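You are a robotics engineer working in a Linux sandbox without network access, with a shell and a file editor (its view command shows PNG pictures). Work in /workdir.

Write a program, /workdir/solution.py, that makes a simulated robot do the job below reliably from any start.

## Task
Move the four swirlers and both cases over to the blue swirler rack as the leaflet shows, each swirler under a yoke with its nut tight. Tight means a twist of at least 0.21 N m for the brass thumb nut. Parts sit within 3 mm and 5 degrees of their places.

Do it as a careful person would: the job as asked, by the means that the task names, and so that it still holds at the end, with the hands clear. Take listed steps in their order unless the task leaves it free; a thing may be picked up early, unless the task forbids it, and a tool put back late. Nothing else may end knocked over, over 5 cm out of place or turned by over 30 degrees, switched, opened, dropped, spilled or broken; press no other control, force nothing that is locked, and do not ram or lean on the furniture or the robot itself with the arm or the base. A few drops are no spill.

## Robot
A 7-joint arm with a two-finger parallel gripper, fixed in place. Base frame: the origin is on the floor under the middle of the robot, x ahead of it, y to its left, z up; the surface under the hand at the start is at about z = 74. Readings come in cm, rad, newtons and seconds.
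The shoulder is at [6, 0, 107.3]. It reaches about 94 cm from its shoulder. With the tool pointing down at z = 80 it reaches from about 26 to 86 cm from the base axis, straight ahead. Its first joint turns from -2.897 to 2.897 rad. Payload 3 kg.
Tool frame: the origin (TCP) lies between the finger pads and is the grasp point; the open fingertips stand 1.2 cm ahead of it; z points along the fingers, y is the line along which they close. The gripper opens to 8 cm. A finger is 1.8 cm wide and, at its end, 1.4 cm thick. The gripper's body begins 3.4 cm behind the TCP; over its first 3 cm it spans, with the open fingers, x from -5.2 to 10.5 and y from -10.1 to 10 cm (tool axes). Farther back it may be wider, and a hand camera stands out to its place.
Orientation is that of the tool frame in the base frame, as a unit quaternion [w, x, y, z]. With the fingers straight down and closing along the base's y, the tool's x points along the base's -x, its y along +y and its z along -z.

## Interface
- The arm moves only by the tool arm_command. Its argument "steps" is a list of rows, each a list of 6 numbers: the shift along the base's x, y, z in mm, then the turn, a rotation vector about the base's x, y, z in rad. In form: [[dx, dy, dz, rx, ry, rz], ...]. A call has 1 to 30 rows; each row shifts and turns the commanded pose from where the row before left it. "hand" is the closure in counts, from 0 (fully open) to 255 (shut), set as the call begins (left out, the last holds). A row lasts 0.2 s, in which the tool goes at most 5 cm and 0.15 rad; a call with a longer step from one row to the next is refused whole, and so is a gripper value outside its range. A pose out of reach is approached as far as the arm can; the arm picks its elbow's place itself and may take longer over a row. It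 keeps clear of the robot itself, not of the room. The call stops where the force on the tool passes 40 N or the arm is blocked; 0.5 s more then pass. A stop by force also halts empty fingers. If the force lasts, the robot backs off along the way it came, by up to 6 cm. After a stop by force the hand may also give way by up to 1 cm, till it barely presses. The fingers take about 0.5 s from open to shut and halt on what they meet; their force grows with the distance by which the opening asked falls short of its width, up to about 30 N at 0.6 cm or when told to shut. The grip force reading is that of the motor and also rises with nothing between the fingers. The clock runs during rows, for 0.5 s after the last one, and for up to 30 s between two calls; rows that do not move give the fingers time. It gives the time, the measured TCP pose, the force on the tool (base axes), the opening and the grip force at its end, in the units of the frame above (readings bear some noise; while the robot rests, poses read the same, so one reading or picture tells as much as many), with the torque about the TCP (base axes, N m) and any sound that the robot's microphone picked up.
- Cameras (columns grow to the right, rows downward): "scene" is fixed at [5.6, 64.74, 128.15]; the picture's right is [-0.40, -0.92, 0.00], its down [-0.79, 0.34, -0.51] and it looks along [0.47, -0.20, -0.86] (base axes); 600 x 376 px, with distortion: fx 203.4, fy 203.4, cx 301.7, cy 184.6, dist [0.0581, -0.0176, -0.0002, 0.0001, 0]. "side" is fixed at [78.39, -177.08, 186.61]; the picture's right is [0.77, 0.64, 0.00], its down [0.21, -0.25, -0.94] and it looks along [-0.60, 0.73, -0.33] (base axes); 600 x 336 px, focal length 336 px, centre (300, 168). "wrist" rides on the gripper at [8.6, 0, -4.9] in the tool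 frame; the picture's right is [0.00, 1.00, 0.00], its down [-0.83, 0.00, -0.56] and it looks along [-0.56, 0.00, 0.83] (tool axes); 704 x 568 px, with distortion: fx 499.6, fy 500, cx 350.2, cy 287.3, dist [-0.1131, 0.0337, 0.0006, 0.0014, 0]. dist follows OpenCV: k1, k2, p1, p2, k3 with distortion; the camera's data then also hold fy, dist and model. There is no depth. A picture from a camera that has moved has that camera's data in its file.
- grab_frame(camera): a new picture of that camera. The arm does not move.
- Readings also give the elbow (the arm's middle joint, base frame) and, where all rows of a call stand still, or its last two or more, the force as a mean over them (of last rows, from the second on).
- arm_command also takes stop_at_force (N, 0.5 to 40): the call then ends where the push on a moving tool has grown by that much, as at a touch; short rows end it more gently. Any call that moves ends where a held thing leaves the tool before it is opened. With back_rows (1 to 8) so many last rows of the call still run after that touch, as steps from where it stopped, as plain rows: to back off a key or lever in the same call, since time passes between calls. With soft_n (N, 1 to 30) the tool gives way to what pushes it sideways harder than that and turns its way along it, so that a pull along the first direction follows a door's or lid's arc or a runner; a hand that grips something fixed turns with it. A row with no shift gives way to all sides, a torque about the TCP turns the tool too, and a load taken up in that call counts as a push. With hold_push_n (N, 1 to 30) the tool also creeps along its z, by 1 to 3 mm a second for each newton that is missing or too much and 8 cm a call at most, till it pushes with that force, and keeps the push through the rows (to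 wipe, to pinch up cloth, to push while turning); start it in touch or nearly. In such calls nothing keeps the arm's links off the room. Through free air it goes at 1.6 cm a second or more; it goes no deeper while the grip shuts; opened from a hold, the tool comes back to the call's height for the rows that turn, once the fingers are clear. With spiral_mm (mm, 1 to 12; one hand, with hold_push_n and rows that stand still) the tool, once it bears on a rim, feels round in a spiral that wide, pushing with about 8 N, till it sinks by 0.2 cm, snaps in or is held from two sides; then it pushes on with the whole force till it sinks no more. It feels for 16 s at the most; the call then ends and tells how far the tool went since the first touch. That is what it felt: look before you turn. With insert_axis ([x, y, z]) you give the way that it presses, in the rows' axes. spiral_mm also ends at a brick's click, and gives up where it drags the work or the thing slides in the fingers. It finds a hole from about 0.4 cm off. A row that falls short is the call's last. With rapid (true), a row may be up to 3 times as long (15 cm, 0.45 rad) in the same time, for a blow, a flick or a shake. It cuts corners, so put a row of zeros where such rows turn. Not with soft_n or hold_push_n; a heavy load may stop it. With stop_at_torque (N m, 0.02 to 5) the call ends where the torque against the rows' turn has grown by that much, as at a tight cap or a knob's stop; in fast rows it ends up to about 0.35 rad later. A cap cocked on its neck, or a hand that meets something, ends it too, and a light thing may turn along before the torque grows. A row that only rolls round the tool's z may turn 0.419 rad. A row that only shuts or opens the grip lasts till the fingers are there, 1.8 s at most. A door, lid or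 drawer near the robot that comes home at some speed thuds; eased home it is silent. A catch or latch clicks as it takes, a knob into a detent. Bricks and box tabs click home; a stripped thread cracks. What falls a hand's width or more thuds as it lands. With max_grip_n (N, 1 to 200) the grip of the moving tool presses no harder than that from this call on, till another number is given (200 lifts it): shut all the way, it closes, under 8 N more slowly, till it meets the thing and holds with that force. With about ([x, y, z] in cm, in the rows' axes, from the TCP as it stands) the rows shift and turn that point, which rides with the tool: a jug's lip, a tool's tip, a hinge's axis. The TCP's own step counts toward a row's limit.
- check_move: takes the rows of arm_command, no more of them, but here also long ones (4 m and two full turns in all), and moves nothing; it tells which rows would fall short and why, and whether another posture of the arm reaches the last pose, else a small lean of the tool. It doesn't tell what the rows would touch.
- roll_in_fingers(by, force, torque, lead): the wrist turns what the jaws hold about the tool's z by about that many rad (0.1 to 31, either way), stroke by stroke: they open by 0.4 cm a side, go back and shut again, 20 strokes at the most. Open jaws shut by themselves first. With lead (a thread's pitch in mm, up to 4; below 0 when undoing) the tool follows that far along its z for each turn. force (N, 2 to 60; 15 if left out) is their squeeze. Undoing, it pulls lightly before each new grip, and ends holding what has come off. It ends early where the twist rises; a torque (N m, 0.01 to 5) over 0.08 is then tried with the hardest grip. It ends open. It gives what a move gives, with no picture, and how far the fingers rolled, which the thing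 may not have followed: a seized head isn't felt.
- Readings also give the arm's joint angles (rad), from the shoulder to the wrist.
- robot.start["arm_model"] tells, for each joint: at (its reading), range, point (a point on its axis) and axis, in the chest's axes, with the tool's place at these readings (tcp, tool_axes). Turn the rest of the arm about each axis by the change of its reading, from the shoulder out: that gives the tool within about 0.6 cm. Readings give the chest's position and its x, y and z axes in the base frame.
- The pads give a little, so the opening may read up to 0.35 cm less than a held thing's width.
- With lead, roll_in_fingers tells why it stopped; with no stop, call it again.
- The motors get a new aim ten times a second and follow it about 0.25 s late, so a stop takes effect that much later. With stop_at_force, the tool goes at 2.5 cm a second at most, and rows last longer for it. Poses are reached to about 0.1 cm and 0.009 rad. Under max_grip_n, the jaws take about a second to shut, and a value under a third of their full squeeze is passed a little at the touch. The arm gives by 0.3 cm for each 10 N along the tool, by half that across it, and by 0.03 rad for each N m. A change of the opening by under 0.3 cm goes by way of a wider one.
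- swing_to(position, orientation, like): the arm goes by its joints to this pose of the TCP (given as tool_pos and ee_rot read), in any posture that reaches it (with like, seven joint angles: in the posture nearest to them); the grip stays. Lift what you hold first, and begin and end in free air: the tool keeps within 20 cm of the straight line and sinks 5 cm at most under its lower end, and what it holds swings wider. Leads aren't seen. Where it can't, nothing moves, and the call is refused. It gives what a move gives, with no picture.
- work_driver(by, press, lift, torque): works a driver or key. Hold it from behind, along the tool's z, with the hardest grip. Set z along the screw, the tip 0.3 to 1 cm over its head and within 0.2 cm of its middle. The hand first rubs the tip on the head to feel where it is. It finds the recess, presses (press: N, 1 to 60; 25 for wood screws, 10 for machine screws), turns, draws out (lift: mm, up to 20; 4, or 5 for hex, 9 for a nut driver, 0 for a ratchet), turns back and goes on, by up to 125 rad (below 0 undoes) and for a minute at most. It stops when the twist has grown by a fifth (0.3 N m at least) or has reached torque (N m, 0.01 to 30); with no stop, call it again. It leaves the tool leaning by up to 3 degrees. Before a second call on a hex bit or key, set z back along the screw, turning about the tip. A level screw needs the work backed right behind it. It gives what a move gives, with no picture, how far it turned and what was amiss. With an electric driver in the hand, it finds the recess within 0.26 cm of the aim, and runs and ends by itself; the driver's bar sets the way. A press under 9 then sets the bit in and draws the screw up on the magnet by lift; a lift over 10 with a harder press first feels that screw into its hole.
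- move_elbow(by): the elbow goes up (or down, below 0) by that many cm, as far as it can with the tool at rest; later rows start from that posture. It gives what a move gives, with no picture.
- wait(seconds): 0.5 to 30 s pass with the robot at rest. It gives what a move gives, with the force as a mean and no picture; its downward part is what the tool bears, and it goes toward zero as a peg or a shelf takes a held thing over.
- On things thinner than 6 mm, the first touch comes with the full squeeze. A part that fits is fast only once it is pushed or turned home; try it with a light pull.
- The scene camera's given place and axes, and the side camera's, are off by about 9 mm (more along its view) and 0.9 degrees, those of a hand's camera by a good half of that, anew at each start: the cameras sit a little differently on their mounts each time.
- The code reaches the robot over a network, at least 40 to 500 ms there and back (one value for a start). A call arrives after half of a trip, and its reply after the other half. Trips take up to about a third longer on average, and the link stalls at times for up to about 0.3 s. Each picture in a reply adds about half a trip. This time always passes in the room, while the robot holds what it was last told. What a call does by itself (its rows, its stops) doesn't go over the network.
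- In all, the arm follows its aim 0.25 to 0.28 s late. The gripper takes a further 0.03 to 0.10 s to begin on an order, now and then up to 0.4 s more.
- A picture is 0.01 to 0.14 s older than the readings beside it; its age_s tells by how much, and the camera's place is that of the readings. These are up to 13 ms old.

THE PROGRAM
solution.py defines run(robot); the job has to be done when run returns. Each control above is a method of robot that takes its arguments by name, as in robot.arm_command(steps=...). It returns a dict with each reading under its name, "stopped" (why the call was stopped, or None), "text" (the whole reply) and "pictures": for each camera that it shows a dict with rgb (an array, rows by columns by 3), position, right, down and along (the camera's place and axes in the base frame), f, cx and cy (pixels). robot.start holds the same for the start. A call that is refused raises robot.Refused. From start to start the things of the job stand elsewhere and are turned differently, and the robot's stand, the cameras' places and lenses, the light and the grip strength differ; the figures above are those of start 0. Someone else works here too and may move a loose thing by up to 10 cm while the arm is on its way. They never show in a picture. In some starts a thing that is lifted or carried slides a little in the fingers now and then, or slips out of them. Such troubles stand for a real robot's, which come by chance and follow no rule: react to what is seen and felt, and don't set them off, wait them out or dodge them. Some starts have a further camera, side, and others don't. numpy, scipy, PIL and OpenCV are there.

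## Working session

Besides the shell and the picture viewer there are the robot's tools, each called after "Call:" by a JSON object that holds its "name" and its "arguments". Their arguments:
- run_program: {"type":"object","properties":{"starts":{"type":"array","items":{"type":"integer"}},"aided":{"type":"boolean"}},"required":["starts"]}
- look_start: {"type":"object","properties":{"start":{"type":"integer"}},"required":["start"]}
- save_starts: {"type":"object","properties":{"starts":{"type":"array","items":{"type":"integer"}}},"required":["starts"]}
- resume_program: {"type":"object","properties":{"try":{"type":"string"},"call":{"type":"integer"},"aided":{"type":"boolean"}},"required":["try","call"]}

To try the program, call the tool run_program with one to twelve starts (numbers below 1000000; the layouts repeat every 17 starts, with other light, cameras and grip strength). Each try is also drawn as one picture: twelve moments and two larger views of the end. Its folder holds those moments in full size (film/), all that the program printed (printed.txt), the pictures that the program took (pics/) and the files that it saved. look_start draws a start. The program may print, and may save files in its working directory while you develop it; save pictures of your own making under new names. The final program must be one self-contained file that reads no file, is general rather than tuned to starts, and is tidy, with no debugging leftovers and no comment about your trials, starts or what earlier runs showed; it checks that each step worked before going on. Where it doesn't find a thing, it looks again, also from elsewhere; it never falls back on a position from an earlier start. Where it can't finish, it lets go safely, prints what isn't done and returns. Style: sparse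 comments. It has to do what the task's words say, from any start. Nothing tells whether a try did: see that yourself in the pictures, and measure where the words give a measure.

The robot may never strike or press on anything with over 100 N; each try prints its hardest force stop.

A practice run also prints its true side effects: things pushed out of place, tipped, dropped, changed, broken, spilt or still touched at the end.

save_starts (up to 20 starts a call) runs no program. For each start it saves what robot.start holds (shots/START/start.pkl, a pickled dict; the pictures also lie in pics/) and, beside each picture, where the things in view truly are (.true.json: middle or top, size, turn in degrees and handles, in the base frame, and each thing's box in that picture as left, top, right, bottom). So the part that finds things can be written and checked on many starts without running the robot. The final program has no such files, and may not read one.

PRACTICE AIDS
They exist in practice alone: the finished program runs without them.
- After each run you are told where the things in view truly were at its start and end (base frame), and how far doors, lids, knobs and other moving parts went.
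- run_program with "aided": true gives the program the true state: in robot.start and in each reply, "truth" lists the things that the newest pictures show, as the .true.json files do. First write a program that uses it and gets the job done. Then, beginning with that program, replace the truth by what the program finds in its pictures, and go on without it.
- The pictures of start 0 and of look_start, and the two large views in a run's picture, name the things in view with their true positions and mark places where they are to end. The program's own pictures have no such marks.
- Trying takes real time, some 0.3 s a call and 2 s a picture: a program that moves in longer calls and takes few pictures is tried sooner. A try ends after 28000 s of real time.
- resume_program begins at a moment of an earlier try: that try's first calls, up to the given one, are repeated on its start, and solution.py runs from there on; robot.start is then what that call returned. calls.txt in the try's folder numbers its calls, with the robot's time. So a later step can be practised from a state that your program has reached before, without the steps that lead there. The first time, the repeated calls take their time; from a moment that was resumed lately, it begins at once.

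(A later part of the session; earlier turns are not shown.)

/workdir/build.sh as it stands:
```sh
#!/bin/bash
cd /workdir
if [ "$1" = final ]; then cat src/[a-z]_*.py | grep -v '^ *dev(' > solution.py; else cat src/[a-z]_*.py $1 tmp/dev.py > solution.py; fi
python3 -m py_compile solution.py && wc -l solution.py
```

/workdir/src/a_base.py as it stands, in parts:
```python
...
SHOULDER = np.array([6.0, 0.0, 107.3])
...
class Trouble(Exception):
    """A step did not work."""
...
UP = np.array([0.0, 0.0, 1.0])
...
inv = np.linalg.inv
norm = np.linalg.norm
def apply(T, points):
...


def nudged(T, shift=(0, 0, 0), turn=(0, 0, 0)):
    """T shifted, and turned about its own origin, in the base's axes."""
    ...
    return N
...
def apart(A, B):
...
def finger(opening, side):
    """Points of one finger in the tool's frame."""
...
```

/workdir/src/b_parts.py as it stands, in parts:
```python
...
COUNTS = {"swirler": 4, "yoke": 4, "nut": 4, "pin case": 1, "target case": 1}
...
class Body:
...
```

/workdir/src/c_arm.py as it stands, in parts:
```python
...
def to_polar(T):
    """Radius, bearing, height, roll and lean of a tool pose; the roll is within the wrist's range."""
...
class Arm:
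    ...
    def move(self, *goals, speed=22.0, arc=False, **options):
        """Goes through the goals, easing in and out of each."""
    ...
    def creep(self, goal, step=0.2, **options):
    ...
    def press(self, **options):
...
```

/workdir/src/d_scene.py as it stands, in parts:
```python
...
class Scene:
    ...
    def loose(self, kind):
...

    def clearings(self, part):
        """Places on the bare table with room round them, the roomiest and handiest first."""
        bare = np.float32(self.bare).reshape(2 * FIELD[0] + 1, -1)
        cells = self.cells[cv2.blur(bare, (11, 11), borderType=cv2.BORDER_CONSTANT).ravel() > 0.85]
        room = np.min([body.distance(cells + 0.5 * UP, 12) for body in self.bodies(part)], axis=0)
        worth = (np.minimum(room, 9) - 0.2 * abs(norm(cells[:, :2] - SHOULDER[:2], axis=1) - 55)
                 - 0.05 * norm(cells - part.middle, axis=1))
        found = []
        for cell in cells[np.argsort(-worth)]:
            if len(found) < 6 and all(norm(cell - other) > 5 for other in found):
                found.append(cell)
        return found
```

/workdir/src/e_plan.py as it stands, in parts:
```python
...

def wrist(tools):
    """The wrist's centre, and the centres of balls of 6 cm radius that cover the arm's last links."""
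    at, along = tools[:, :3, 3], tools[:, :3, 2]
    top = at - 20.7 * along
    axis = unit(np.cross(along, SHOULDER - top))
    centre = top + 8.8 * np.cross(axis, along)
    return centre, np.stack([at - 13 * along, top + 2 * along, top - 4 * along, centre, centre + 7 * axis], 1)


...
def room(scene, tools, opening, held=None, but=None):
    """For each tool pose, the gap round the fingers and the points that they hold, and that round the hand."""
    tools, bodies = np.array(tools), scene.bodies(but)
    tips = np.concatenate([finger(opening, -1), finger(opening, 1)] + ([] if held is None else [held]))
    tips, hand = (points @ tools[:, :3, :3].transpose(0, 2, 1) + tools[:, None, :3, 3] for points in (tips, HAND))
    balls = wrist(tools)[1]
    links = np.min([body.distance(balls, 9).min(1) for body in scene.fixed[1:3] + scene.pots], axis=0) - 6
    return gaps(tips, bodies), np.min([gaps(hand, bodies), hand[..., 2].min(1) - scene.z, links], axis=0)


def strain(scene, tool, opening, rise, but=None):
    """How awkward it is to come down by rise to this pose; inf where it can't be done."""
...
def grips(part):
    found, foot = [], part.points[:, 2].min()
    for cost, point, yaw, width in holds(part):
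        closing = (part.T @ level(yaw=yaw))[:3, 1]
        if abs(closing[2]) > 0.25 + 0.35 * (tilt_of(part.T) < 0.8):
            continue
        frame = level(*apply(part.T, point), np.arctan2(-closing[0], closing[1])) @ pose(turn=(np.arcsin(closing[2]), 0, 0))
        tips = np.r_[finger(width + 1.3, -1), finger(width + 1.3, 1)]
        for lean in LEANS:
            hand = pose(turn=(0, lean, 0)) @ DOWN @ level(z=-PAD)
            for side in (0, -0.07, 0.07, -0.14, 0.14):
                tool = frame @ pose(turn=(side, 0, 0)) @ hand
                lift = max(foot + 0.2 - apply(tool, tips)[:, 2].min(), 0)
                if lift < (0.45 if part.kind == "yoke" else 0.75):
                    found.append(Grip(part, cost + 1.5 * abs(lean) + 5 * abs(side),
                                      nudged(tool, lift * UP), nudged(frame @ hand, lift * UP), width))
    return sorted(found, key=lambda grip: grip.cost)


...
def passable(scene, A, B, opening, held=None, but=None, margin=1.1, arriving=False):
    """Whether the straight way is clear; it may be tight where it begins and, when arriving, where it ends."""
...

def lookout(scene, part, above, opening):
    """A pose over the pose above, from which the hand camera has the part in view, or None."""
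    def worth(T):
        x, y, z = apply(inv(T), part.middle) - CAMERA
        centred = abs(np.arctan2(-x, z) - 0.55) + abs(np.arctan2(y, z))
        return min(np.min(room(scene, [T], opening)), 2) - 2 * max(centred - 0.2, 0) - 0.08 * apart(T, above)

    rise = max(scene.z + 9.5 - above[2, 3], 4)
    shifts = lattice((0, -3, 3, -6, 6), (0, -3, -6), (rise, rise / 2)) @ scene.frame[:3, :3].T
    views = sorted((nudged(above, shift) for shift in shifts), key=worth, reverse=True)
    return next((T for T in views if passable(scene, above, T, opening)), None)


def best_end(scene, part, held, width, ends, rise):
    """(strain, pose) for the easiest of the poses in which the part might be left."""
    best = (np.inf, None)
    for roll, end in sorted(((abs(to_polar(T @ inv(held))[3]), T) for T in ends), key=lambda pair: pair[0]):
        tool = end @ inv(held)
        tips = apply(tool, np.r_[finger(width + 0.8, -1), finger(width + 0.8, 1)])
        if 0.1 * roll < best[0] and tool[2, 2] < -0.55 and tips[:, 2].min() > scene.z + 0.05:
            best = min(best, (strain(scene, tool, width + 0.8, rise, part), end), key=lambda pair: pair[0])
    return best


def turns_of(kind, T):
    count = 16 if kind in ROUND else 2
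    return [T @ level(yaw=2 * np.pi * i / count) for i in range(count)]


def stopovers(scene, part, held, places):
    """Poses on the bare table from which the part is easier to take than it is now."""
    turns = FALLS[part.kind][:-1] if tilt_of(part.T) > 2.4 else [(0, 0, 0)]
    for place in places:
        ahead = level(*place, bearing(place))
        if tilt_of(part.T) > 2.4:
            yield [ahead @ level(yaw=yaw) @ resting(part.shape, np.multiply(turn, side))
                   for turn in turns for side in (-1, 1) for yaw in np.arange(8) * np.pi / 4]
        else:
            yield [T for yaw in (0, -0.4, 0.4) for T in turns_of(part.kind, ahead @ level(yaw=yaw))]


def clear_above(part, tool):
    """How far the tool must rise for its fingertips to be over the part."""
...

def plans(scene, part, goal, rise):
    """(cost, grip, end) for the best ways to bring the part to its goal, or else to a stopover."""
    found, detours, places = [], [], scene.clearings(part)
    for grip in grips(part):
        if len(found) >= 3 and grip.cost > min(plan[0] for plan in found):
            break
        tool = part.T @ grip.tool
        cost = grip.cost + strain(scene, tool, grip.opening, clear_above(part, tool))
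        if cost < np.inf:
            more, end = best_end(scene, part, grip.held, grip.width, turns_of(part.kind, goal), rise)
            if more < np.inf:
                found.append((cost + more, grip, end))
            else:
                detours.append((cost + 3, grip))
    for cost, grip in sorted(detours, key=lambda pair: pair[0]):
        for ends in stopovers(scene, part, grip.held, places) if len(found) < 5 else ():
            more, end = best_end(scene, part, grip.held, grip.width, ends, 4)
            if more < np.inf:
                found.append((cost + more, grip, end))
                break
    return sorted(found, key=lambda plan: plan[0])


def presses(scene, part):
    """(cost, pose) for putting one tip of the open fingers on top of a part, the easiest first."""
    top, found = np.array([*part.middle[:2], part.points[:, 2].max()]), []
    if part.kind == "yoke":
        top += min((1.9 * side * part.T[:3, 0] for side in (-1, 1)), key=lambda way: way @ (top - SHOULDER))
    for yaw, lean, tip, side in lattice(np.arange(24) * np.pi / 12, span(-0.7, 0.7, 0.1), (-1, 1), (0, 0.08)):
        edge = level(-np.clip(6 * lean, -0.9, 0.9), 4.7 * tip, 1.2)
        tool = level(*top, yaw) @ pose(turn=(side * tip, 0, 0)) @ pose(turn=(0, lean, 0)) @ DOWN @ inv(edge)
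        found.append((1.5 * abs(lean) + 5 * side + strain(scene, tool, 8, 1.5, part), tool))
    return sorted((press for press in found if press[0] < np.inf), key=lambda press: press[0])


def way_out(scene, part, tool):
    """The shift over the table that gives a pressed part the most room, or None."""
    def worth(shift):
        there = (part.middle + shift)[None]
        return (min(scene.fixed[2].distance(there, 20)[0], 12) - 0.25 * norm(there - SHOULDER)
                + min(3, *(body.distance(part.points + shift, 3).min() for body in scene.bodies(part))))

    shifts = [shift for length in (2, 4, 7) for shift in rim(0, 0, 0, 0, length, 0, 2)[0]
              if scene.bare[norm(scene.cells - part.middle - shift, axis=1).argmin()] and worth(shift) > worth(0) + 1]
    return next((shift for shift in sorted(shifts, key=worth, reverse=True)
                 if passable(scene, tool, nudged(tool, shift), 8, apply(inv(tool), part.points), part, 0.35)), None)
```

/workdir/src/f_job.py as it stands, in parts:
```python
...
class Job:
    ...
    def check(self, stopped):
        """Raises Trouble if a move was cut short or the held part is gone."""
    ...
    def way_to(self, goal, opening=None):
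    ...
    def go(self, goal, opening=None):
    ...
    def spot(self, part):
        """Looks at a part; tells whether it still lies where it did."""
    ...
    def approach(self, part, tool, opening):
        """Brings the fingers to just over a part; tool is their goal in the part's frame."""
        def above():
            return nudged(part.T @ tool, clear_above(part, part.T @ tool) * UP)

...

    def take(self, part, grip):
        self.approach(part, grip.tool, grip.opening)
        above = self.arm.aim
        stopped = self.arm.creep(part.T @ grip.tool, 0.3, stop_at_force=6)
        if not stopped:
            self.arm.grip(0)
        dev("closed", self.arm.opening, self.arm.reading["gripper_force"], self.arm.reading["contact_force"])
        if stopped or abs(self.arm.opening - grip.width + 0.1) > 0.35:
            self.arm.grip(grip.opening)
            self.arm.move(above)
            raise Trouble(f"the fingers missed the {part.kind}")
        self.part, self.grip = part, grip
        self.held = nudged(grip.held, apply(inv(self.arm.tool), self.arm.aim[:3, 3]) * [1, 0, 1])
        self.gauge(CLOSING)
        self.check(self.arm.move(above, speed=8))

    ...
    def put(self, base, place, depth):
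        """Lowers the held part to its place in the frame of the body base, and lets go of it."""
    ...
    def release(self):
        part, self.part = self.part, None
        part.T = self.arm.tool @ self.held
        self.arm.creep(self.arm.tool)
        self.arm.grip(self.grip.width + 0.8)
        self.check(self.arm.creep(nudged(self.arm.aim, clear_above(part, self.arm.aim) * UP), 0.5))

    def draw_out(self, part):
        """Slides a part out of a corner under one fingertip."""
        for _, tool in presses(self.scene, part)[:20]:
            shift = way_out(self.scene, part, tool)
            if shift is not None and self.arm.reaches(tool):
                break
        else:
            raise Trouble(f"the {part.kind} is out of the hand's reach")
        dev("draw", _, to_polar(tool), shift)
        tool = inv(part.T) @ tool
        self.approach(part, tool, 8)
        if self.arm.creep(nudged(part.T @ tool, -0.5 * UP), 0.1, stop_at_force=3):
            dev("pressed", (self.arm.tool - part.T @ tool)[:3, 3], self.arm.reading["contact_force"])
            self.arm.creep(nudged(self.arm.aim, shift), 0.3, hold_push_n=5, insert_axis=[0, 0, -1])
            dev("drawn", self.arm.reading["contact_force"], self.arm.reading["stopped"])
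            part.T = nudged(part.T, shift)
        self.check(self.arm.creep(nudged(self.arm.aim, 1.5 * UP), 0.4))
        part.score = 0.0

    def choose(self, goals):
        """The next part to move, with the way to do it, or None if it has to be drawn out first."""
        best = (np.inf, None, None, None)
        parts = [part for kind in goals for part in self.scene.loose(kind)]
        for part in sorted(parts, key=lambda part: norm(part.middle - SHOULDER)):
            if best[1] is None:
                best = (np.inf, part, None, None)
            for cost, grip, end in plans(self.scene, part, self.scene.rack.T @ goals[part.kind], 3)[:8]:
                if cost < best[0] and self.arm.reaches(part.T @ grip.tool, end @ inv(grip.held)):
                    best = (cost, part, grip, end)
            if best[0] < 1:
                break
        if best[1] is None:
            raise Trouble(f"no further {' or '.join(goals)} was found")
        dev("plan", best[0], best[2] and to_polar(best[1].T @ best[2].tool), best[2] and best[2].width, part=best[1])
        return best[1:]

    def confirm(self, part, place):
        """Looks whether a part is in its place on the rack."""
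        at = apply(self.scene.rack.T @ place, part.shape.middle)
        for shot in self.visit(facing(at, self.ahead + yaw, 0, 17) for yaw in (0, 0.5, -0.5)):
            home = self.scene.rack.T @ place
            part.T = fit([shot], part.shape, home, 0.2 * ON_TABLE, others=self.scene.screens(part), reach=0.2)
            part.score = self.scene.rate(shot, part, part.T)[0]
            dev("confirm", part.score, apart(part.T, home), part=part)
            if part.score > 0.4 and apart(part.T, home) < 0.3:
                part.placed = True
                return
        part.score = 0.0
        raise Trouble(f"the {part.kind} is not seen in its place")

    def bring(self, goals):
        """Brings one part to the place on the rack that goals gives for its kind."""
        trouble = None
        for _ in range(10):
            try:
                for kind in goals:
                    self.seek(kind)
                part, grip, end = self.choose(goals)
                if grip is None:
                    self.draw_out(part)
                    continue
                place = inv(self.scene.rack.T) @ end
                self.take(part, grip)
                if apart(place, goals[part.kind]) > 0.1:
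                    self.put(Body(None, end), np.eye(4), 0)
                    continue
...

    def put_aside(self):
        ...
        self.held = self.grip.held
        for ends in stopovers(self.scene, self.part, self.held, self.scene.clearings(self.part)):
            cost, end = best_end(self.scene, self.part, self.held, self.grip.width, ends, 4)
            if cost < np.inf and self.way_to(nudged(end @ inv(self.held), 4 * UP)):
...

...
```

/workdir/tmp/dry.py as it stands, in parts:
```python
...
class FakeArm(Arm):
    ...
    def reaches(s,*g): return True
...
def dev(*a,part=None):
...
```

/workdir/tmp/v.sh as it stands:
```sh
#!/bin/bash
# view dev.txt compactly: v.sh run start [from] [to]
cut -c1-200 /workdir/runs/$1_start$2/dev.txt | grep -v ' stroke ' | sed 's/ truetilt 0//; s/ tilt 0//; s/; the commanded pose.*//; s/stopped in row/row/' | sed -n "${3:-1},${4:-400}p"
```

```bash
cd /workdir; cat > tmp/ed.py <<'E'
def sub(p,a,b):
    p='/workdir/src/'+p; s=open(p).read(); assert s.count(a)==1,(p,a,s.count(a)); open(p,'w').write(s.replace(a,b))
def cut(p,a,b,new):
    p='/workdir/src/'+p; s=open(p).read(); i=s.index(a); j=s.index(b,i+1) if b else len(s); open(p,'w').write(s[:i]+new+s[j:])
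E
python3 - <<'E'
exec(open('/workdir/tmp/ed.py').read())
sub('d_scene.py','def clearings(self, part):','def clearings(self, part, shun=None):')
sub('d_scene.py','''        found = []
        for cell in cells[np.argsort''','''        if shun:
            worth += np.minimum(norm(cells - shun.middle, axis=1), 28)
        found = []
        for cell in cells[np.argsort''')
cut('e_plan.py','def plans(','def presses(','''def plans(scene, part, goals, places):
    """(cost, grip, end) for the best ways to bring the part to one of the goal poses, or else to a stopover."""
    found, detours = [], []
    for grip in grips(part):
        if len(found) >= 3 and grip.cost > min(plan[0] for plan in found):
            break
        tool = part.T @ grip.tool
        cost = grip.cost + strain(scene, tool, grip.opening, clear_above(part, tool))
        if cost < np.inf:
            more, end = best_end(scene, part, grip, goals)
            if more < np.inf:
                found.append((cost + more, grip, end))
            else:
                detours.append((cost + 2, grip))
    for cost, grip in sorted(detours, key=lambda pair: pair[0]):
        wanted = sum(plan[0] < cost + 0.5 for plan in found) < 3
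        for ends in stopovers(part, places) if wanted else ():
            more, end = best_end(scene, part, grip, ends)
            if more < np.inf:
                found.append((cost + more, grip, end))
                break
    return sorted(found, key=lambda plan: plan[0])


''')
cut('e_plan.py','def best_end(','def turns_of(','''def best_end(scene, part, grip, ends):
    """(strain, pose) for the easiest of the poses in which the part might be left."""
    best, opening = (np.inf, None), grip.width + 0.8
    for roll, end in sorted(((abs(to_polar(T @ inv(grip.held))[3]), T) for T in ends), key=lambda pair: pair[0]):
        tool = end @ inv(grip.held)
        if 0.1 * roll < best[0] and tool[2, 2] < -0.55 and apply(tool, fingers(opening))[:, 2].min() > scene.z + 0.05:
            best = min(best, (strain(scene, tool, opening, 3, part), end), key=lambda pair: pair[0])
    return best


''')
sub('e_plan.py','def stopovers(scene, part, held, places):','def stopovers(part, places):')
sub('e_plan.py','def wrist(tools):','''def fingers(opening):
    return np.r_[finger(opening, -1), finger(opening, 1)]


def wrist(tools):''')
sub('e_plan.py','tips = np.concatenate([finger(opening, -1), finger(opening, 1)] + ([] if held is None else [held]))','tips = fingers(opening) if held is None else np.r_[fingers(opening), held]')
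sub('e_plan.py','tips = np.r_[finger(width + 1.3, -1), finger(width + 1.3, 1)]','tips = fingers(width + 1.3)')
cut('f_job.py','    def draw_out(','    def confirm(','''    def draw_out(self, part):
        """Slides a part out of a corner under one fingertip; tells whether there was a way to try it."""
        for _, tool in presses(self.scene, part)[:20]:
            shift = way_out(self.scene, part, tool)
            if shift is not None and self.arm.reaches(tool) and self.way_to(nudged(tool, UP), 8):
                break
        else:
            return False
        dev("draw", _, to_polar(tool), shift)
        tool = inv(part.T) @ tool
        self.approach(part, tool, 8)
        if self.arm.creep(nudged(part.T @ tool, -0.5 * UP), 0.1, stop_at_force=3):
            dev("pressed", (self.arm.tool - part.T @ tool)[:3, 3], self.arm.reading["contact_force"])
            self.arm.press()
            self.arm.creep(nudged(self.arm.aim, shift), 0.3, hold_push_n=5, insert_axis=[0, 0, -1])
            dev("drawn", self.arm.reading["contact_force"], self.arm.reading["stopped"])
            part.T = nudged(part.T, shift)
        self.check(self.arm.creep(nudged(self.arm.aim, 1.3 * UP), 0.4))
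        self.spot(part)
        return True

    def make_room(self, part):
        """Moves the nearest of the other loose parts away from a part."""
        others = [other for kind in COUNTS for other in self.scene.loose(kind) if 0 < apart(other.T, part.T) < 22]
        for other in sorted(others, key=lambda other: apart(other.T, part.T)):
            cost, grip, end = self.plan(other, [], part)
            if cost < np.inf:
                self.take(other, grip)
                return self.put(Body(None, end), np.eye(4), 0)
        raise Trouble(f"the {part.kind} is out of the hand's reach")

    def plan(self, part, goals, shun=None):
        for cost, grip, end in plans(self.scene, part, goals, self.scene.clearings(part, shun))[:8]:
            tool = part.T @ grip.tool
            if self.arm.reaches(tool, end @ inv(grip.held)) and self.way_to(above(part, tool), grip.opening):
                return cost, grip, end
        return np.inf, None, None

    def choose(self, goals):
        """The part that is easiest to move next, with the cost, grip and end of the move."""
        best = None
        parts = [part for kind in goals for part in self.scene.loose(kind)]
        for part in sorted(parts, key=lambda part: norm(part.middle - SHOULDER)):
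            plan = (part, *self.plan(part, turns_of(part.kind, self.scene.rack.T @ goals[part.kind])))
            best = min(best or plan, plan, key=lambda plan: plan[1])
            if best[1] < 1:
                break
        if best is None:
            raise Trouble(f"no further {' or '.join(goals)} was found")
        dev("plan", best[1], best[2] and to_polar(best[0].T @ best[2].tool), best[2] and best[2].width, part=best[0])
        return best

''')
sub('f_job.py','''                part, grip, end = self.choose(goals)
                if grip is None:
                    self.draw_out(part)
                    continue
''','''                part, cost, grip, end = self.choose(goals)
                if cost > 3.2 and part.kind != "swirler" and self.draw_out(part):
                    continue
                if grip is None:
                    self.make_room(part)
                    continue
''')
sub('f_job.py','stopovers(self.scene, self.part, self.held, self.scene.clearings(self.part))','stopovers(self.part, self.scene.clearings(self.part))')
sub('f_job.py','best_end(self.scene, self.part, self.held, self.grip.width, ends, 4)','best_end(self.scene, self.part, self.grip, ends)')
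cut('f_job.py','        def above():','    def take(','''        view = lookout(self.scene, part, above(part, part.T @ tool), opening)
        for stand in [None] if view is None else [view, None]:
            self.go(above(part, part.T @ tool) if stand is None else stand, opening)
            if not self.spot(part):
                raise Trouble(f"the {part.kind} is not where it was")

''')
sub('e_plan.py','''def plans(''','''def above(part, tool):
    return nudged(tool, clear_above(part, tool) * UP)


def plans(''')
sub('e_plan.py','''def lookout(scene, part, above, opening):
    """A pose over the pose above, from''','''def lookout(scene, part, tool, opening):
    """A pose over the tool's, from''')
s=open('src/e_plan.py').read()
for a,b in (('apart(T, above)','apart(T, tool)'),('9.5 - above[2, 3]','9.5 - tool[2, 3]'),('nudged(above, shift)','nudged(tool, shift)'),('passable(scene, above, T','passable(scene, tool, T')): s=s.replace(a,b)
open('src/e_plan.py','w').write(s)
s=open('src/f_job.py').read()
s=s.replace('above = self.arm.aim','top = self.arm.aim').replace('self.arm.move(above)','self.arm.move(top)').replace('self.arm.move(above, speed=8)','self.arm.move(top, speed=8)').replace('nudged(self.arm.aim, clear_above(part, self.arm.aim) * UP)','above(part, self.arm.aim)')
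open('src/f_job.py','w').write(s)
E
export OMP_NUM_THREADS=1 OPENBLAS_NUM_THREADS=1; python3 tmp/dry.py 11 4 1 6 2>&1 | tail -40; ./build.sh
```

```text
layout 11 64s rows 2133
  yoke [  6. -13.] cost 2.81 [ 1.22 -0.07 -0.1 ] w 3.8
  nut [24. 25.] cost inf None w None
  draw 2.27 [75.88  0.66 76.67 -0.15  0.08 -0.3 ] [-0. -2.  0.]
  nut [25. 24.] cost inf None w None
  draw 0.91 [73.55  0.64 76.61 -0.38  0.08 -0.2 ] [ 1.   -6.93  0.  ]
  target case [32. 11.] cost 1.13 [ 1.74 -0.   -0.  ] w 7
layout 4 56s rows 2089
  swirler [-36.  21.] cost 1.47 [-0.19 -0.   -0.7 ] w 2.6
  yoke [ -8. -12.] cost 1.38 [1.23 0.   0.2 ] w 2
  yoke [  8. -13.] cost 1.70 [ 1.65 -0.   -0.4 ] w 2
  pin case [25. 15.] cost 3.86 [ 1.98  0.   -0.5 ] w 7
  draw 0.26 [67.88  0.53 79.08 -1.05 -0.    0.1 ] [ 2.91 -6.37  0.  ]
  pin case [32. 12.] cost 1.12 [ 2.07 -0.   -0.  ] w 7
layout 1 66s rows 1973
  yoke [ -7. -12.] cost 1.36 [ 1.18 -0.    0.2 ] w 2
  yoke [  8. -11.] cost 3.79 [-1.6   0.07 -0.3 ] w 2
  pin case [28. 15.] cost 1.26 [-0.51 -0.    0.1 ] w 4.4
layout 6 41s rows 2042
  yoke [  4. -11.] cost 3.39 [-1.52  0.14 -0.1 ] w 1.26
  draw 0.02 [43.37  0.84 76.23  0.2  -0.   -0.  ] [-5.89 -3.78  0.  ]
  target case [37. 19.] cost 1.31 [ 0.32  0.   -0.2 ] w 7
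1450 solution.py
```

Call:
{"name": "run_program", "arguments": {"starts": [11,0,7,4,1,2,6,3], "aided": true}}

```text
start 11: the program ran to its end; ended at 1107 s after 614 calls; force stops 0; side effects: none; picture: runs/015_start11/film.png
truly, at the start (base frame, cm): small swirler middle [4.7, 57.2, 77.1], turned -147.0 degrees; neck yoke middle [-6.7, 58.8, 74.5], turned 40.0 degrees; small swirler middle [-5.8, 71.0, 77.1], turned -95.0 degrees; neck yoke middle [12.4, 45.0, 74.5], turned -163.0 degrees; small swirler middle [9.9, 79.7, 77.1], turned 126.0 degrees; neck yoke middle [23.2, 35.5, 74.5], turned 44.0 degrees; small swirler middle [6.6, 66.2, 77.1], turned 28.0 degrees; neck yoke middle [35.2, 26.5, 74.5], turned 41.0 degrees; pin case middle [49.4, 21.6, 75.9], turned 93.0 degrees; target case middle [58.5, 34.4, 75.9], turned -47.0 degrees; brass thumb nut middle [34.3, 16.1, 74.8], turned 103.0 degrees; brass thumb nut middle [42.9, 29.7, 74.8], turned -145.0 degrees; brass thumb nut middle [63.2, 50.3, 74.8], turned 61.0 degrees; brass thumb nut middle [45.2, 15.5, 74.8], turned -35.0 degrees; blue swirler rack middle [28.3, 49.2, 77.4], turned -45.0 degrees; leaflet middle [42.3, 63.3, 91.3], turned -45.0 degrees
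truly, at the end (base frame, cm): small swirler middle [35.2, 42.2, 78.6], turned 169.0 degrees; neck yoke middle [25.5, 51.7, 79.0], turned -44.0 degrees; small swirler middle [25.5, 51.8, 78.6], turned -118.0 degrees; neck yoke middle [30.3, 46.9, 79.0], turned 135.0 degrees; small swirler middle [20.7, 56.5, 78.6], turned -178.0 degrees; neck yoke middle [20.8, 56.5, 79.0], turned -45.0 degrees; small swirler middle [30.4, 46.9, 78.6], turned 7.0 degrees; neck yoke middle [35.1, 42.1, 79.0], turned -45.0 degrees; pin case middle [15.8, 61.4, 77.4], turned 135.0 degrees; target case middle [40.1, 37.2, 77.4], turned -45.0 degrees; brass thumb nut middle [38.8, 45.8, 80.3], turned 112.0 degrees; brass thumb nut middle [29.2, 55.4, 80.3], turned -91.0 degrees; brass thumb nut middle [24.4, 60.2, 80.3], turned 91.0 degrees; brass thumb nut middle [34.0, 50.6, 80.3], turned -27.0 degrees; blue swirler rack middle [28.0, 49.3, 77.4], turned -45.0 degrees; leaflet middle [42.3, 63.3, 91.3], turned -45.0 degrees

start 0: the program ran to its end; ended at 647 s after 388 calls; force stops 0; side effects: none; picture: runs/015_start0/film.png
truly, at the start (base frame, cm): small swirler middle [15.0, 66.4, 77.1], turned -44.0 degrees; neck yoke middle [2.0, 63.6, 74.5], turned 23.0 degrees; small swirler middle [-2.4, 55.1, 77.1], turned -164.0 degrees; neck yoke middle [24.7, 32.9, 74.5], turned 45.0 degrees; small swirler middle [24.3, 74.1, 77.1], turned 8.0 degrees; neck yoke middle [33.2, 24.0, 74.5], turned 143.0 degrees; small swirler middle [8.7, 53.0, 77.1], turned 69.0 degrees; neck yoke middle [39.5, 18.0, 74.5], turned 120.0 degrees; pin case middle [56.4, 11.8, 75.9], turned -146.0 degrees; target case middle [62.3, 27.6, 75.9], turned -54.0 degrees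; brass thumb nut middle [74.0, 40.1, 74.8], turned 40.0 degrees; brass thumb nut middle [47.2, 15.6, 74.8], turned -101.0 degrees; brass thumb nut middle [55.2, 22.1, 74.8], turned -78.0 degrees; brass thumb nut middle [45.5, 9.7, 74.8], turned 103.0 degrees; grey t-shirt middle [69.9, -8.9, 75.1], its own corners (two of the hem, then the upper outer ends) [[84.2, -21.1, 74.2], [94.5, 3.8, 74.2], [70.2, 11.2, 74.1], [60.6, -30.1, 74.1]], the middle of its top edge [48.9, -8.8, 74.9], 45% lying open
truly, at the end (base frame, cm): small swirler middle [32.9, 44.6, 78.6], turned -68.0 degrees; neck yoke middle [32.9, 44.5, 79.0], turned -45.0 degrees; small swirler middle [37.8, 39.8, 78.6], turned 151.0 degrees; neck yoke middle [42.6, 35.0, 79.0], turned 135.0 degrees; small swirler middle [28.1, 49.4, 78.6], turned -38.0 degrees; neck yoke middle [37.6, 28.0, 76.4], turned 111.0 degrees; small swirler middle [42.6, 34.9, 78.6], turned 24.0 degrees; neck yoke middle [37.8, 39.8, 79.0], turned 135.0 degrees; pin case middle [56.4, 11.8, 75.9], turned -146.0 degrees; target case middle [62.3, 27.6, 75.9], turned -54.0 degrees; brass thumb nut middle [74.0, 40.1, 74.8], turned 40.0 degrees; brass thumb nut middle [47.2, 15.6, 74.8], turned -101.0 degrees; brass thumb nut middle [55.2, 22.1, 74.8], turned -78.0 degrees; brass thumb nut middle [45.5, 9.7, 74.8], turned 103.0 degrees; leaflet middle [49.4, 56.2, 91.3], turned -45.0 degrees; blue swirler rack middle [35.4, 42.1, 77.4], turned -45.0 degrees
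 hold of")
  File "solution.py", line 1326, in bring
    part, cost, grip, end = self.choose(goals)
                            ~~~~~~~~~~~^^^^^^^
  File "solution.py", line 1301, in choose
    raise Trouble(f"no further {' or '.join(goals)} was found")
<run_path>.Trouble: no further yoke was found

start 7: the program ran to its end; ended at 1105 s after 586 calls; force stops 0; side effects: none; picture: runs/015_start7/film.png
truly, at the start (base frame, cm): small swirler middle [33.2, 82.0, 77.1], turned 0.0 degrees; neck yoke middle [14.1, 64.0, 74.5], turned -149.0 degrees; small swirler middle [33.5, 68.9, 77.1], turned -158.0 degrees; neck yoke middle [30.9, 46.4, 74.5], turned 46.0 degrees; small swirler middle [22.3, 53.3, 77.1], turned 46.0 degrees; neck yoke middle [42.8, 35.6, 74.5], turned 67.0 degrees; small swirler middle [22.4, 67.0, 77.1], turned -29.0 degrees; neck yoke middle [51.7, 26.4, 74.5], turned 136.0 degrees; pin case middle [83.0, 25.7, 75.9], turned 131.0 degrees; target case middle [65.6, 25.0, 75.9], turned -148.0 degrees; brass thumb nut middle [81.9, 42.0, 74.8], turned -132.0 degrees; brass thumb nut middle [56.3, 20.6, 74.8], turned 111.0 degrees; brass thumb nut middle [76.0, 29.8, 74.8], turned 164.0 degrees; brass thumb nut middle [72.6, 21.3, 74.8], turned -95.0 degrees; blue swirler rack middle [49.5, 49.2, 77.4], turned -45.0 degrees; leaflet middle [63.5, 63.3, 91.3], turned -45.0 degrees
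truly, at the end (base frame, cm): small swirler middle [42.2, 56.5, 78.6], turned -24.0 degrees; neck yoke middle [42.2, 56.5, 79.0], turned 135.0 degrees; small swirler middle [47.0, 51.7, 78.6], turned 180.0 degrees; neck yoke middle [51.8, 46.9, 79.0], turned 135.0 degrees; small swirler middle [56.6, 42.0, 78.6], turned 23.0 degrees; neck yoke middle [56.6, 42.1, 79.0], turned 135.0 degrees; small swirler middle [51.8, 46.9, 78.6], turned -51.0 degrees; neck yoke middle [47.0, 51.7, 79.0], turned 135.0 degrees; pin case middle [37.3, 61.5, 77.4], turned 135.0 degrees; target case middle [61.6, 37.1, 77.4], turned 136.0 degrees; brass thumb nut middle [45.9, 60.2, 80.3], turned -82.0 degrees; brass thumb nut middle [60.4, 45.7, 80.3], turned 120.0 degrees; brass thumb nut middle [50.7, 55.4, 80.3], turned -168.0 degrees; brass thumb nut middle [55.6, 50.5, 80.3], turned -92.0 degrees; blue swirler rack middle [49.5, 49.3, 77.4], turned -45.0 degrees; leaflet middle [63.5, 63.3, 91.3], turned -45.0 degrees

start 4: the program ran to its end; ended at 1105 s after 619 calls; force stops 0; side effects: none; picture: runs/015_start4/film.png
truly, at the start (base frame, cm): small swirler middle [27.8, 86.0, 77.1], turned 95.0 degrees; neck yoke middle [13.4, 52.3, 74.5], turned 23.0 degrees; small swirler middle [2.6, 60.2, 77.1], turned -19.0 degrees; neck yoke middle [25.4, 42.8, 74.5], turned 52.0 degrees; small swirler middle [30.8, 73.6, 77.1], turned 69.0 degrees; neck yoke middle [35.4, 31.1, 74.5], turned 44.0 degrees; small swirler middle [18.6, 65.5, 77.1], turned 86.0 degrees; neck yoke middle [47.4, 22.1, 74.5], turned 39.0 degrees; pin case middle [67.3, 38.2, 75.9], turned 145.0 degrees; target case middle [75.2, 31.2, 75.9], turned -51.0 degrees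; brass thumb nut middle [40.7, 20.8, 74.8], turned 127.0 degrees; brass thumb nut middle [53.2, 9.8, 74.8], turned 118.0 degrees; brass thumb nut middle [61.8, 30.0, 74.8], turned -159.0 degrees; brass thumb nut middle [56.4, 15.1, 74.8], turned 19.0 degrees
truly, at the end (base frame, cm): small swirler middle [31.6, 53.0, 78.6], turned 72.0 degrees; neck yoke middle [41.2, 43.4, 79.0], turned -45.0 degrees; small swirler middle [46.0, 38.6, 78.6], turned -63.0 degrees; neck yoke middle [36.3, 48.2, 79.0], turned -45.0 degrees; small swirler middle [36.3, 48.2, 78.6], turned 138.0 degrees; neck yoke middle [31.6, 53.0, 79.0], turned -45.0 degrees; small swirler middle [41.2, 43.4, 78.6], turned 65.0 degrees; neck yoke middle [46.0, 38.5, 79.0], turned 135.0 degrees; pin case middle [26.7, 57.9, 77.4], turned 135.0 degrees; target case middle [50.9, 33.6, 77.4], turned -45.0 degrees; brass thumb nut middle [49.7, 42.2, 80.3], turned 137.0 degrees; brass thumb nut middle [44.8, 47.1, 80.3], turned 149.0 degrees; brass thumb nut middle [35.2, 56.7, 80.3], turned -151.0 degrees; brass thumb nut middle [40.0, 51.9, 80.3], turned 51.0 degrees; blue swirler rack middle [38.8, 45.8, 77.4], turned -45.0 degrees; leaflet middle [52.9, 59.7, 91.3], turned -45.0 degrees

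start 1: the program ran to its end; ended at 1397 s after 648 calls; force stops 0; side effects: none; picture: runs/015_start1/film.png
truly, at the start (base frame, cm): small swirler middle [48.4, 42.7, 77.1], turned 78.0 degrees; neck yoke middle [39.5, 32.1, 74.5], turned 155.0 degrees; small swirler middle [59.8, 36.4, 77.1], turned -132.0 degrees; neck yoke middle [43.1, 16.9, 74.5], turned 9.0 degrees; small swirler middle [71.1, 41.9, 77.1], turned -163.0 degrees; neck yoke middle [43.6, 2.0, 74.5], turned 10.0 degrees; small swirler middle [39.1, 47.0, 77.1], turned -66.0 degrees; neck yoke middle [45.8, -23.8, 74.5], turned -32.0 degrees; pin case middle [69.8, -18.6, 75.9], turned 44.0 degrees; target case middle [67.2, -29.4, 75.9], turned 136.0 degrees; brass thumb nut middle [35.8, 5.4, 74.8], turned -110.0 degrees; brass thumb nut middle [57.7, -17.0, 74.8], turned 151.0 degrees; brass thumb nut middle [39.8, -9.2, 74.8], turned -82.0 degrees; brass thumb nut middle [36.2, -20.3, 74.8], turned -136.0 degrees; blue swirler rack middle [54.8, 9.8, 77.4], turned -90.0 degrees; leaflet middle [74.7, 9.8, 91.3], turned -90.0 degrees
truly, at the end (base frame, cm): small swirler middle [54.7, 6.7, 78.6], turned 33.0 degrees; neck yoke middle [54.7, 6.7, 79.0], turned 90.0 degrees; small swirler middle [54.7, 13.5, 78.6], turned -130.0 degrees; neck yoke middle [54.7, 13.5, 79.0], turned -90.0 degrees; small swirler middle [54.6, 20.3, 78.6], turned 173.0 degrees; neck yoke middle [54.7, 20.3, 79.0], turned 91.0 degrees; small swirler middle [54.8, -0.1, 78.6], turned -110.0 degrees; neck yoke middle [54.7, -0.1, 79.0], turned -90.0 degrees; pin case middle [54.5, 27.4, 77.4], turned 90.0 degrees; target case middle [54.7, -7.1, 77.4], turned 89.0 degrees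; brass thumb nut middle [59.9, 0.0, 80.3], turned -124.0 degrees; brass thumb nut middle [59.8, 20.4, 80.3], turned -178.0 degrees; brass thumb nut middle [59.9, 6.8, 80.3], turned -74.0 degrees; brass thumb nut middle [59.9, 13.6, 80.3], turned -105.0 degrees; blue swirler rack middle [54.7, 10.1, 77.4], turned -90.0 degrees; leaflet middle [74.7, 9.8, 91.3], turned -90.0 degrees

start 2: the program ran to its end; ended at 1094 s after 590 calls; force stops 0; side effects: none; picture: runs/015_start2/film.png
truly, at the start (base frame, cm): small swirler middle [22.7, 56.8, 77.1], turned -157.0 degrees; neck yoke middle [26.6, 31.3, 74.5], turned -151.0 degrees; small swirler middle [13.1, 63.3, 77.1], turned 77.0 degrees; neck yoke middle [32.8, 37.1, 74.5], turned -133.0 degrees; small swirler middle [33.9, 63.2, 77.1], turned 73.0 degrees; neck yoke middle [38.7, 25.7, 74.5], turned -22.0 degrees; small swirler middle [29.3, 70.2, 77.1], turned 170.0 degrees; neck yoke middle [52.7, 13.5, 74.5], turned 46.0 degrees; pin case middle [68.7, 11.1, 75.9], turned -86.0 degrees; target case middle [79.7, 30.1, 75.9], turned -108.0 degrees; brass thumb nut middle [69.4, 26.1, 74.8], turned -46.0 degrees; brass thumb nut middle [63.6, 3.6, 74.8], turned 154.0 degrees; brass thumb nut middle [45.1, 13.3, 74.8], turned 135.0 degrees; brass thumb nut middle [60.3, -2.0, 74.8], turned 1.0 degrees; blue swirler rack middle [46.0, 38.6, 77.4], turned -45.0 degrees
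truly, at the end (base frame, cm): small swirler middle [53.1, 31.6, 78.6], turned 160.0 degrees; neck yoke middle [53.1, 31.5, 79.0], turned 135.0 degrees; small swirler middle [48.3, 36.4, 78.6], turned 32.0 degrees; neck yoke middle [38.7, 45.9, 79.0], turned -45.0 degrees; small swirler middle [43.5, 41.1, 78.6], turned 75.0 degrees; neck yoke middle [48.3, 36.3, 79.0], turned -45.0 degrees; small swirler middle [38.7, 45.9, 78.6], turned 149.0 degrees; neck yoke middle [43.5, 41.1, 79.0], turned 135.0 degrees; pin case middle [33.6, 50.8, 77.4], turned -45.0 degrees; target case middle [58.2, 26.6, 77.4], turned 135.0 degrees; brass thumb nut middle [42.3, 49.6, 80.3], turned -57.0 degrees; brass thumb nut middle [47.2, 44.9, 80.3], turned 162.0 degrees; brass thumb nut middle [56.8, 35.3, 80.3], turned 143.0 degrees; brass thumb nut middle [52.0, 40.1, 80.3], turned 43.0 degrees; blue swirler rack middle [45.9, 38.8, 77.4], turned -45.0 degrees; leaflet middle [60.0, 52.7, 91.3], turned -45.0 degrees

start 6: the program ran to its end; ended at 175 s after 96 calls; force stops 0; side effects: none; picture: runs/015_start6/film.png
truly, at the start (base frame, cm): small swirler middle [27.9, 41.0, 77.1], turned 63.0 degrees; neck yoke middle [9.0, 53.9, 74.5], turned -91.0 degrees; small swirler middle [17.3, 60.0, 77.1], turned 149.0 degrees; neck yoke middle [23.2, 34.4, 74.5], turned -137.0 degrees; small swirler middle [25.4, 63.1, 77.1], turned -5.0 degrees; neck yoke middle [37.6, 31.4, 74.5], turned 44.0 degrees; small swirler middle [27.1, 82.0, 77.1], turned 115.0 degrees; neck yoke middle [50.7, 11.5, 74.5], turned 52.0 degrees; pin case middle [62.3, 16.2, 75.9], turned -45.0 degrees; target case middle [81.7, 29.8, 75.9], turned 40.0 degrees;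 brass thumb nut middle [57.0, 20.3, 74.8], turned 21.0 degrees; brass thumb nut middle [66.5, 12.0, 74.8], turned -113.0 degrees; brass thumb nut middle [67.1, 24.8, 74.8], turned -122.0 degrees; brass thumb nut middle [40.2, 20.0, 74.8], turned -169.0 degrees; grey t-shirt middle [77.0, -8.9, 75.1], its own corners (two of the hem, then the upper outer ends) [[91.3, -21.1, 74.2], [101.6, 3.8, 74.2], [77.3, 11.2, 74.1], [67.7, -30.1, 74.1]], the middle of its top edge [56.0, -8.8, 74.9], 45% lying open
truly, at the end (base frame, cm): small swirler middle [49.6, 34.9, 78.6], turned 41.0 degrees; neck yoke middle [9.0, 53.9, 74.5], turned -91.0 degrees; small swirler middle [44.8, 39.8, 78.6], turned 126.0 degrees; neck yoke middle [23.2, 34.4, 74.5], turned -137.0 degrees; small swirler middle [40.0, 44.5, 78.6], turned -27.0 degrees; neck yoke middle [37.6, 31.4, 74.5], turned 44.0 degrees; small swirler middle [35.0, 53.1, 79.4], turned 71.0 degrees; neck yoke middle [50.7, 11.5, 74.5], turned 52.0 degrees; pin case middle [62.3, 16.2, 75.9], turned -45.0 degrees; target case middle [81.7, 29.8, 75.9], turned 40.0 degrees; brass thumb nut middle [57.0, 20.3, 74.8], turned 21.0 degrees; brass thumb nut middle [66.5, 12.0, 74.8], turned -113.0 degrees; brass thumb nut middle [67.1, 24.8, 74.8], turned -122.0 degrees; brass thumb nut middle [40.2, 20.0, 74.8], turned -169.0 degrees; pen pot middle [21.1, 94.6, 78.9], turned -45.0 degrees; leaflet middle [56.5, 56.2, 91.3], turned -45.0 degrees
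le("a part could not be got hold of")
  File "solution.py", line 1330, in bring
    self.make_room(part)
    ~~~~~~~~~~~~~~^^^^^^
  File "solution.py", line 1282, in make_room
    raise Trouble(f"the {part.kind} is out of the hand's reach")
<run_path>.Trouble: the swirler is out of the hand's reach

start 3: the program ran to its end; ended at 1122 s after 582 calls; force stops 0; side effects: none; picture: runs/015_start3/film.png
truly, at the start (base frame, cm): small swirler middle [12.0, 64.2, 77.1], turned -50.0 degrees; neck yoke middle [9.6, 56.0, 74.5], turned 33.0 degrees; small swirler middle [18.9, 72.6, 77.1], turned 91.0 degrees; neck yoke middle [19.9, 44.2, 74.5], turned 98.0 degrees; small swirler middle [23.9, 80.7, 77.1], turned 62.0 degrees; neck yoke middle [29.1, 33.7, 74.5], turned 62.0 degrees; small swirler middle [9.1, 74.9, 77.1], turned 9.0 degrees; neck yoke middle [43.0, 22.9, 74.5], turned 43.0 degrees; pin case middle [48.8, 25.9, 75.9], turned -130.0 degrees; target case middle [68.2, 37.4, 75.9], turned -91.0 degrees; brass thumb nut middle [56.6, 18.5, 74.8], turned 68.0 degrees; brass thumb nut middle [52.3, 31.5, 74.8], turned 12.0 degrees; brass thumb nut middle [36.4, 21.3, 74.8], turned -179.0 degrees; brass thumb nut middle [71.6, 45.8, 74.8], turned 44.0 degrees; white target post middle [-26.9, 86.0, 77.4], turned -45.0 degrees
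truly, at the end (base frame, cm): small swirler middle [42.2, 42.2, 78.6], turned -97.0 degrees; neck yoke middle [27.7, 56.5, 79.0], turned 135.0 degrees; small swirler middle [37.4, 47.0, 78.6], turned 92.0 degrees; neck yoke middle [32.6, 51.8, 79.0], turned 135.0 degrees; small swirler middle [27.7, 56.6, 78.6], turned 85.0 degrees; neck yoke middle [42.3, 42.1, 79.0], turned 135.0 degrees; small swirler middle [32.6, 51.8, 78.6], turned -13.0 degrees; neck yoke middle [37.4, 47.0, 79.0], turned 135.0 degrees; pin case middle [22.8, 61.5, 77.4], turned -45.0 degrees; target case middle [47.2, 37.1, 77.4], turned -45.0 degrees; brass thumb nut middle [41.1, 50.6, 80.3], turned 92.0 degrees; brass thumb nut middle [36.3, 55.4, 80.3], turned 19.0 degrees; brass thumb nut middle [45.9, 45.8, 80.3], turned -171.0 degrees; brass thumb nut middle [31.5, 60.2, 80.3], turned 70.0 degrees; blue swirler rack middle [35.0, 49.4, 77.4], turned -45.0 degrees; leaflet middle [49.4, 63.3, 91.3], turned -45.0 degrees
```

```bash
cd /workdir; cat > tmp/odd.sh <<'E'
#!/bin/bash
# unusual events of a run
for d in /workdir/runs/$1_start*; do s=${d##*start}; echo "== $s"; /workdir/tmp/v.sh $1 $s 1 2000 | grep -E "${2:-TROUBLE|NOTE|draw|pressed|twist|CRASH|gauge 0.[0-5]|gauge [0-9.]+ (0.[2-9]|[1-9])}" | grep -v 'sank and bears' | awk '{k=$4 $5 $6 $7; if(k!=p)print; p=k}' | cut -c1-150 | head -${3:-16}; done
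E
chmod +x tmp/odd.sh; tmp/odd.sh 015 | sed 's/row [0-9]*: the torque grew.*/STOP/'
```

```text
== 0
176s c108 p34 NOTE row 12: the held thing left the tool
176s c108 p34 TROUBLE the yoke slipped out of the fingers
316s c190 p61 TROUBLE the yoke is not where it was
383s c231 p81 TROUBLE no further yoke was found
391s c236 p83 TROUBLE the yoke is not where it was
458s c277 p103 TROUBLE no further yoke was found
500s c302 p115 TROUBLE the yoke is not where it was
646s c388 p157 TROUBLE no further yoke was found
646s c388 p157 CRASH Traceback (most recent call last):
== 1
218s c109 p34 NOTE row 9: the held thing left the tool
218s c109 p34 TROUBLE the yoke slipped out of the fingers
375s c181 p54 gauge 0.69 3.41 | yoke [-10.30 -0.16 7.43] tilt 16 err [-0.00 0.08 -0.84] truetilt 9 dyaw 1.3
378s c183 p55 gauge 0.91 0.69 | yoke [-10.45 0.04 8.99] tilt 1 err [0.40 0.34 -0.68] truetilt 7 dyaw 4.3
404s c192 p57 gauge 0.46 0.87 | yoke [-9.72 0.12 8.79] tilt 3 err [0.69 -0.48 -2.18] truetilt 22 dyaw -4.4
407s c194 p58 gauge 0.45 0.03 | yoke [-10.25 0.05 9.00] err [0.73 -0.46 -2.17] truetilt 22 dyaw -4.4
443s c201 p59 gauge 0.39 0.43 | yoke [-10.02 0.10 9.05] tilt 2 err [1.08 -1.09 -2.82] truetilt 30 dyaw -9.6
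446s c203 p60 gauge 0.42 0.08 | yoke [-10.21 -0.03 9.18] tilt 1 err [1.05 -1.20 -2.79] truetilt 30 dyaw -10.2
471s c209 p60 TROUBLE the yoke would not go home
484s c217 p61 TROUBLE the yoke is not where it was
497s c226 p64 TROUBLE the yoke slipped out of the fingers
714s c333 p75 twist -0.03 -0.58 STOP
898s c422 p80 twist -0.06 -0.48 STOP
1085s c511 p85 twist -0.02 -0.60 STOP
1278s c602 p90 twist -0.15 -0.30 STOP
1377s c637 p99 gauge 0.80 0.32 | pin case [-17.13 0.09 5.08] tilt 1 err [-0.03 0.05 0.01] truetilt 4 dyaw -0.6
== 11
130s c81 p27 TROUBLE the swirler is not where it was
446s c262 p58 twist 0.01 -0.38 STOP
608s c352 p63 twist -0.10 -0.43 STOP
768s c441 p68 twist -0.14 -0.33 STOP
771s c445 p68 draw 2.29 [75.83 0.66 76.64 -0.15 0.08 -0.30] [-0.00 -2.00 0.00]
802s c450 p70 pressed [0.03 -0.05 0.07] [0.20 -0.50 -0.10]
806s c452 p70 drawn [-0.40 2.20 5.90] None
807s c455 p71 draw 0.64 [74.99 0.64 77.02 -0.12 -0.00 -0.30] [-0.77 -1.85 0.00]
821s c460 p73 pressed [0.02 -0.06 0.02] [-0.70 -0.80 -0.60]
825s c462 p73 drawn [1.60 0.70 5.10] None
826s c465 p74 draw 0.19 [72.08 0.63 76.86 -0.37 0.00 -0.10] [2.91 -6.37 0.00]
842s c470 p76 pressed [0.04 -0.07 0.12] [0.20 -0.40 -0.30]
849s c472 p76 drawn [-0.30 -0.40 -0.50] None
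1032s c572 p87 twist -0.10 -0.30 STOP
== 2
242s c143 p44 NOTE row 8: the held thing left the tool
242s c143 p44 TROUBLE the yoke slipped out of the fingers
258s c154 p48 gauge 0.84 0.26 | yoke [22.47 -12.90 0.54] tilt 1 err [0.08 -0.02 0.06] dyaw 0.1
293s c172 p53 gauge 0.84 0.29 | yoke [-8.04 -10.35 0.50] err [0.15 -0.08 0.02] dyaw 0.4
478s c269 p60 twist -0.08 -0.17 STOP
649s c359 p65 twist -0.13 -0.37 STOP
820s c448 p70 twist -0.12 -0.27 STOP
841s c461 p74 gauge 0.87 0.25 | nut [-10.23 5.22 8.45] tilt 1 err [0.09 0.03 0.07] truetilt 1
980s c537 p75 twist -0.19 -0.17 STOP
1042s c565 p83 gauge 0.72 0.21 | target case [30.03 17.69 1.76] tilt 1 err [-0.02 0.12 -0.11] dyaw 0.3
1048s c567 p83 NOTE row 13: the held thing left the tool
1048s c567 p83 TROUBLE the target case slipped out of the fingers
== 3
66s c35 p15 gauge 1.00 0.25 | swirler [10.37 0.14 6.54] err [-0.08 -0.07 -0.04]
153s c87 p29 gauge 0.90 0.22 | swirler [-30.34 14.11 3.15] tilt 1 err [-0.07 0.01 0.06]
199s c106 p34 gauge 0.84 0.21 | yoke [6.67 -15.47 0.53] tilt 1 err [-0.04 -0.07 0.05] dyaw -1.3
242s c127 p40 gauge 0.91 0.23 | yoke [3.54 0.08 9.16] err [0.06 0.04 0.17] truetilt 2 dyaw -0.2
311s c164 p49 NOTE row 10: the held thing left the tool
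311s c164 p49 TROUBLE the yoke slipped out of the fingers
522s c274 p60 twist -0.20 -0.15 STOP
688s c363 p65 twist -0.20 -0.26 STOP
703s c373 p68 gauge 0.00 0.00 | nut [24.57 -0.45 0.79] err [-0.01 -0.04 0.00]
856s c452 p70 twist -0.15 -0.40 STOP
879s c462 p73 gauge 0.94 0.31 | nut [28.18 23.57 0.86] tilt 5 err [0.07 0.06 -0.03] truetilt 5
1042s c542 p75 twist -0.19 -0.30 STOP
1068s c555 p79 gauge 0.84 0.21 | pin case [-17.11 0.09 5.40] tilt 1 err [-0.03 -0.02 0.11] dyaw 0.2
== 4
303s c174 p51 gauge 0.35 0.24 | yoke [-10.26 -0.06 9.20] tilt 2 err [0.16 0.19 -1.67] truetilt 21 dyaw 0.9
326s c181 p52 gauge 0.45 5.83 | yoke [-10.34 -1.15 6.04] tilt 22 err [-0.64 -0.41 -5.24] truetilt 22 dyaw 1.4
328s c183 p53 gauge 0.01 0.26 | yoke [-10.29 0.04 9.15] tilt 1 err [0.74 1.10 -5.03] truetilt 44 dyaw 2.4
363s c189 p53 TROUBLE the yoke would not go home
546s c299 p63 twist 0.08 -0.30 STOP
693s c388 p68 twist -0.03 -0.09 STOP
852s c478 p73 twist -0.02 -0.69 STOP
1006s c567 p78 twist -0.06 -0.25 STOP
1043s c590 p83 draw 0.20 [67.57 0.54 79.02 1.82 -0.00 -0.00] [2.91 -6.37 0.00]
1059s c595 p85 pressed [-0.02 0.08 -0.03] [-0.50 0.70 0.10]
1066s c597 p85 drawn [0.20 1.50 4.50] None
1089s c610 p90 gauge 0.84 0.20 | pin case [-17.23 0.05 5.26] tilt 2 err [0.00 -0.03 0.09] truetilt 1 dyaw -0.4
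== 6
154s c88 p29 TROUBLE the swirler slipped out of the fingers
174s c96 p33 TROUBLE the swirler is out of the hand's reach
174s c96 p33 CRASH Traceback (most recent call last):
== 7
50s c27 p12 TROUBLE the swirler is not where it was
467s c261 p58 twist -0.16 -0.19 STOP
634s c350 p63 twist -0.18 -0.01 STOP
797s c439 p68 twist -0.07 -0.17 STOP
800s c443 p68 draw 3.11 [82.86 0.47 76.64 2.14 -0.08 0.30] [-1.00 -6.93 0.00]
821s c448 p70 pressed [-0.01 0.08 0.08] [0.40 -0.40 0.80]
829s c450 p70 drawn [0.30 2.60 3.80] None
842s c456 p72 TROUBLE the nut is not where it was
1003s c543 p77 twist -0.08 -0.10 STOP
1027s c556 p81 gauge 0.35 0.20 | target case [17.13 -0.06 5.22] tilt 1 err [0.01 -0.02 0.13] truetilt 1 dyaw 0.4
1069s c572 p85 gauge 0.85 0.62 | pin case [40.36 7.03 1.65] tilt 4 err [-0.06 -0.16 -0.24] dyaw -1.6
```

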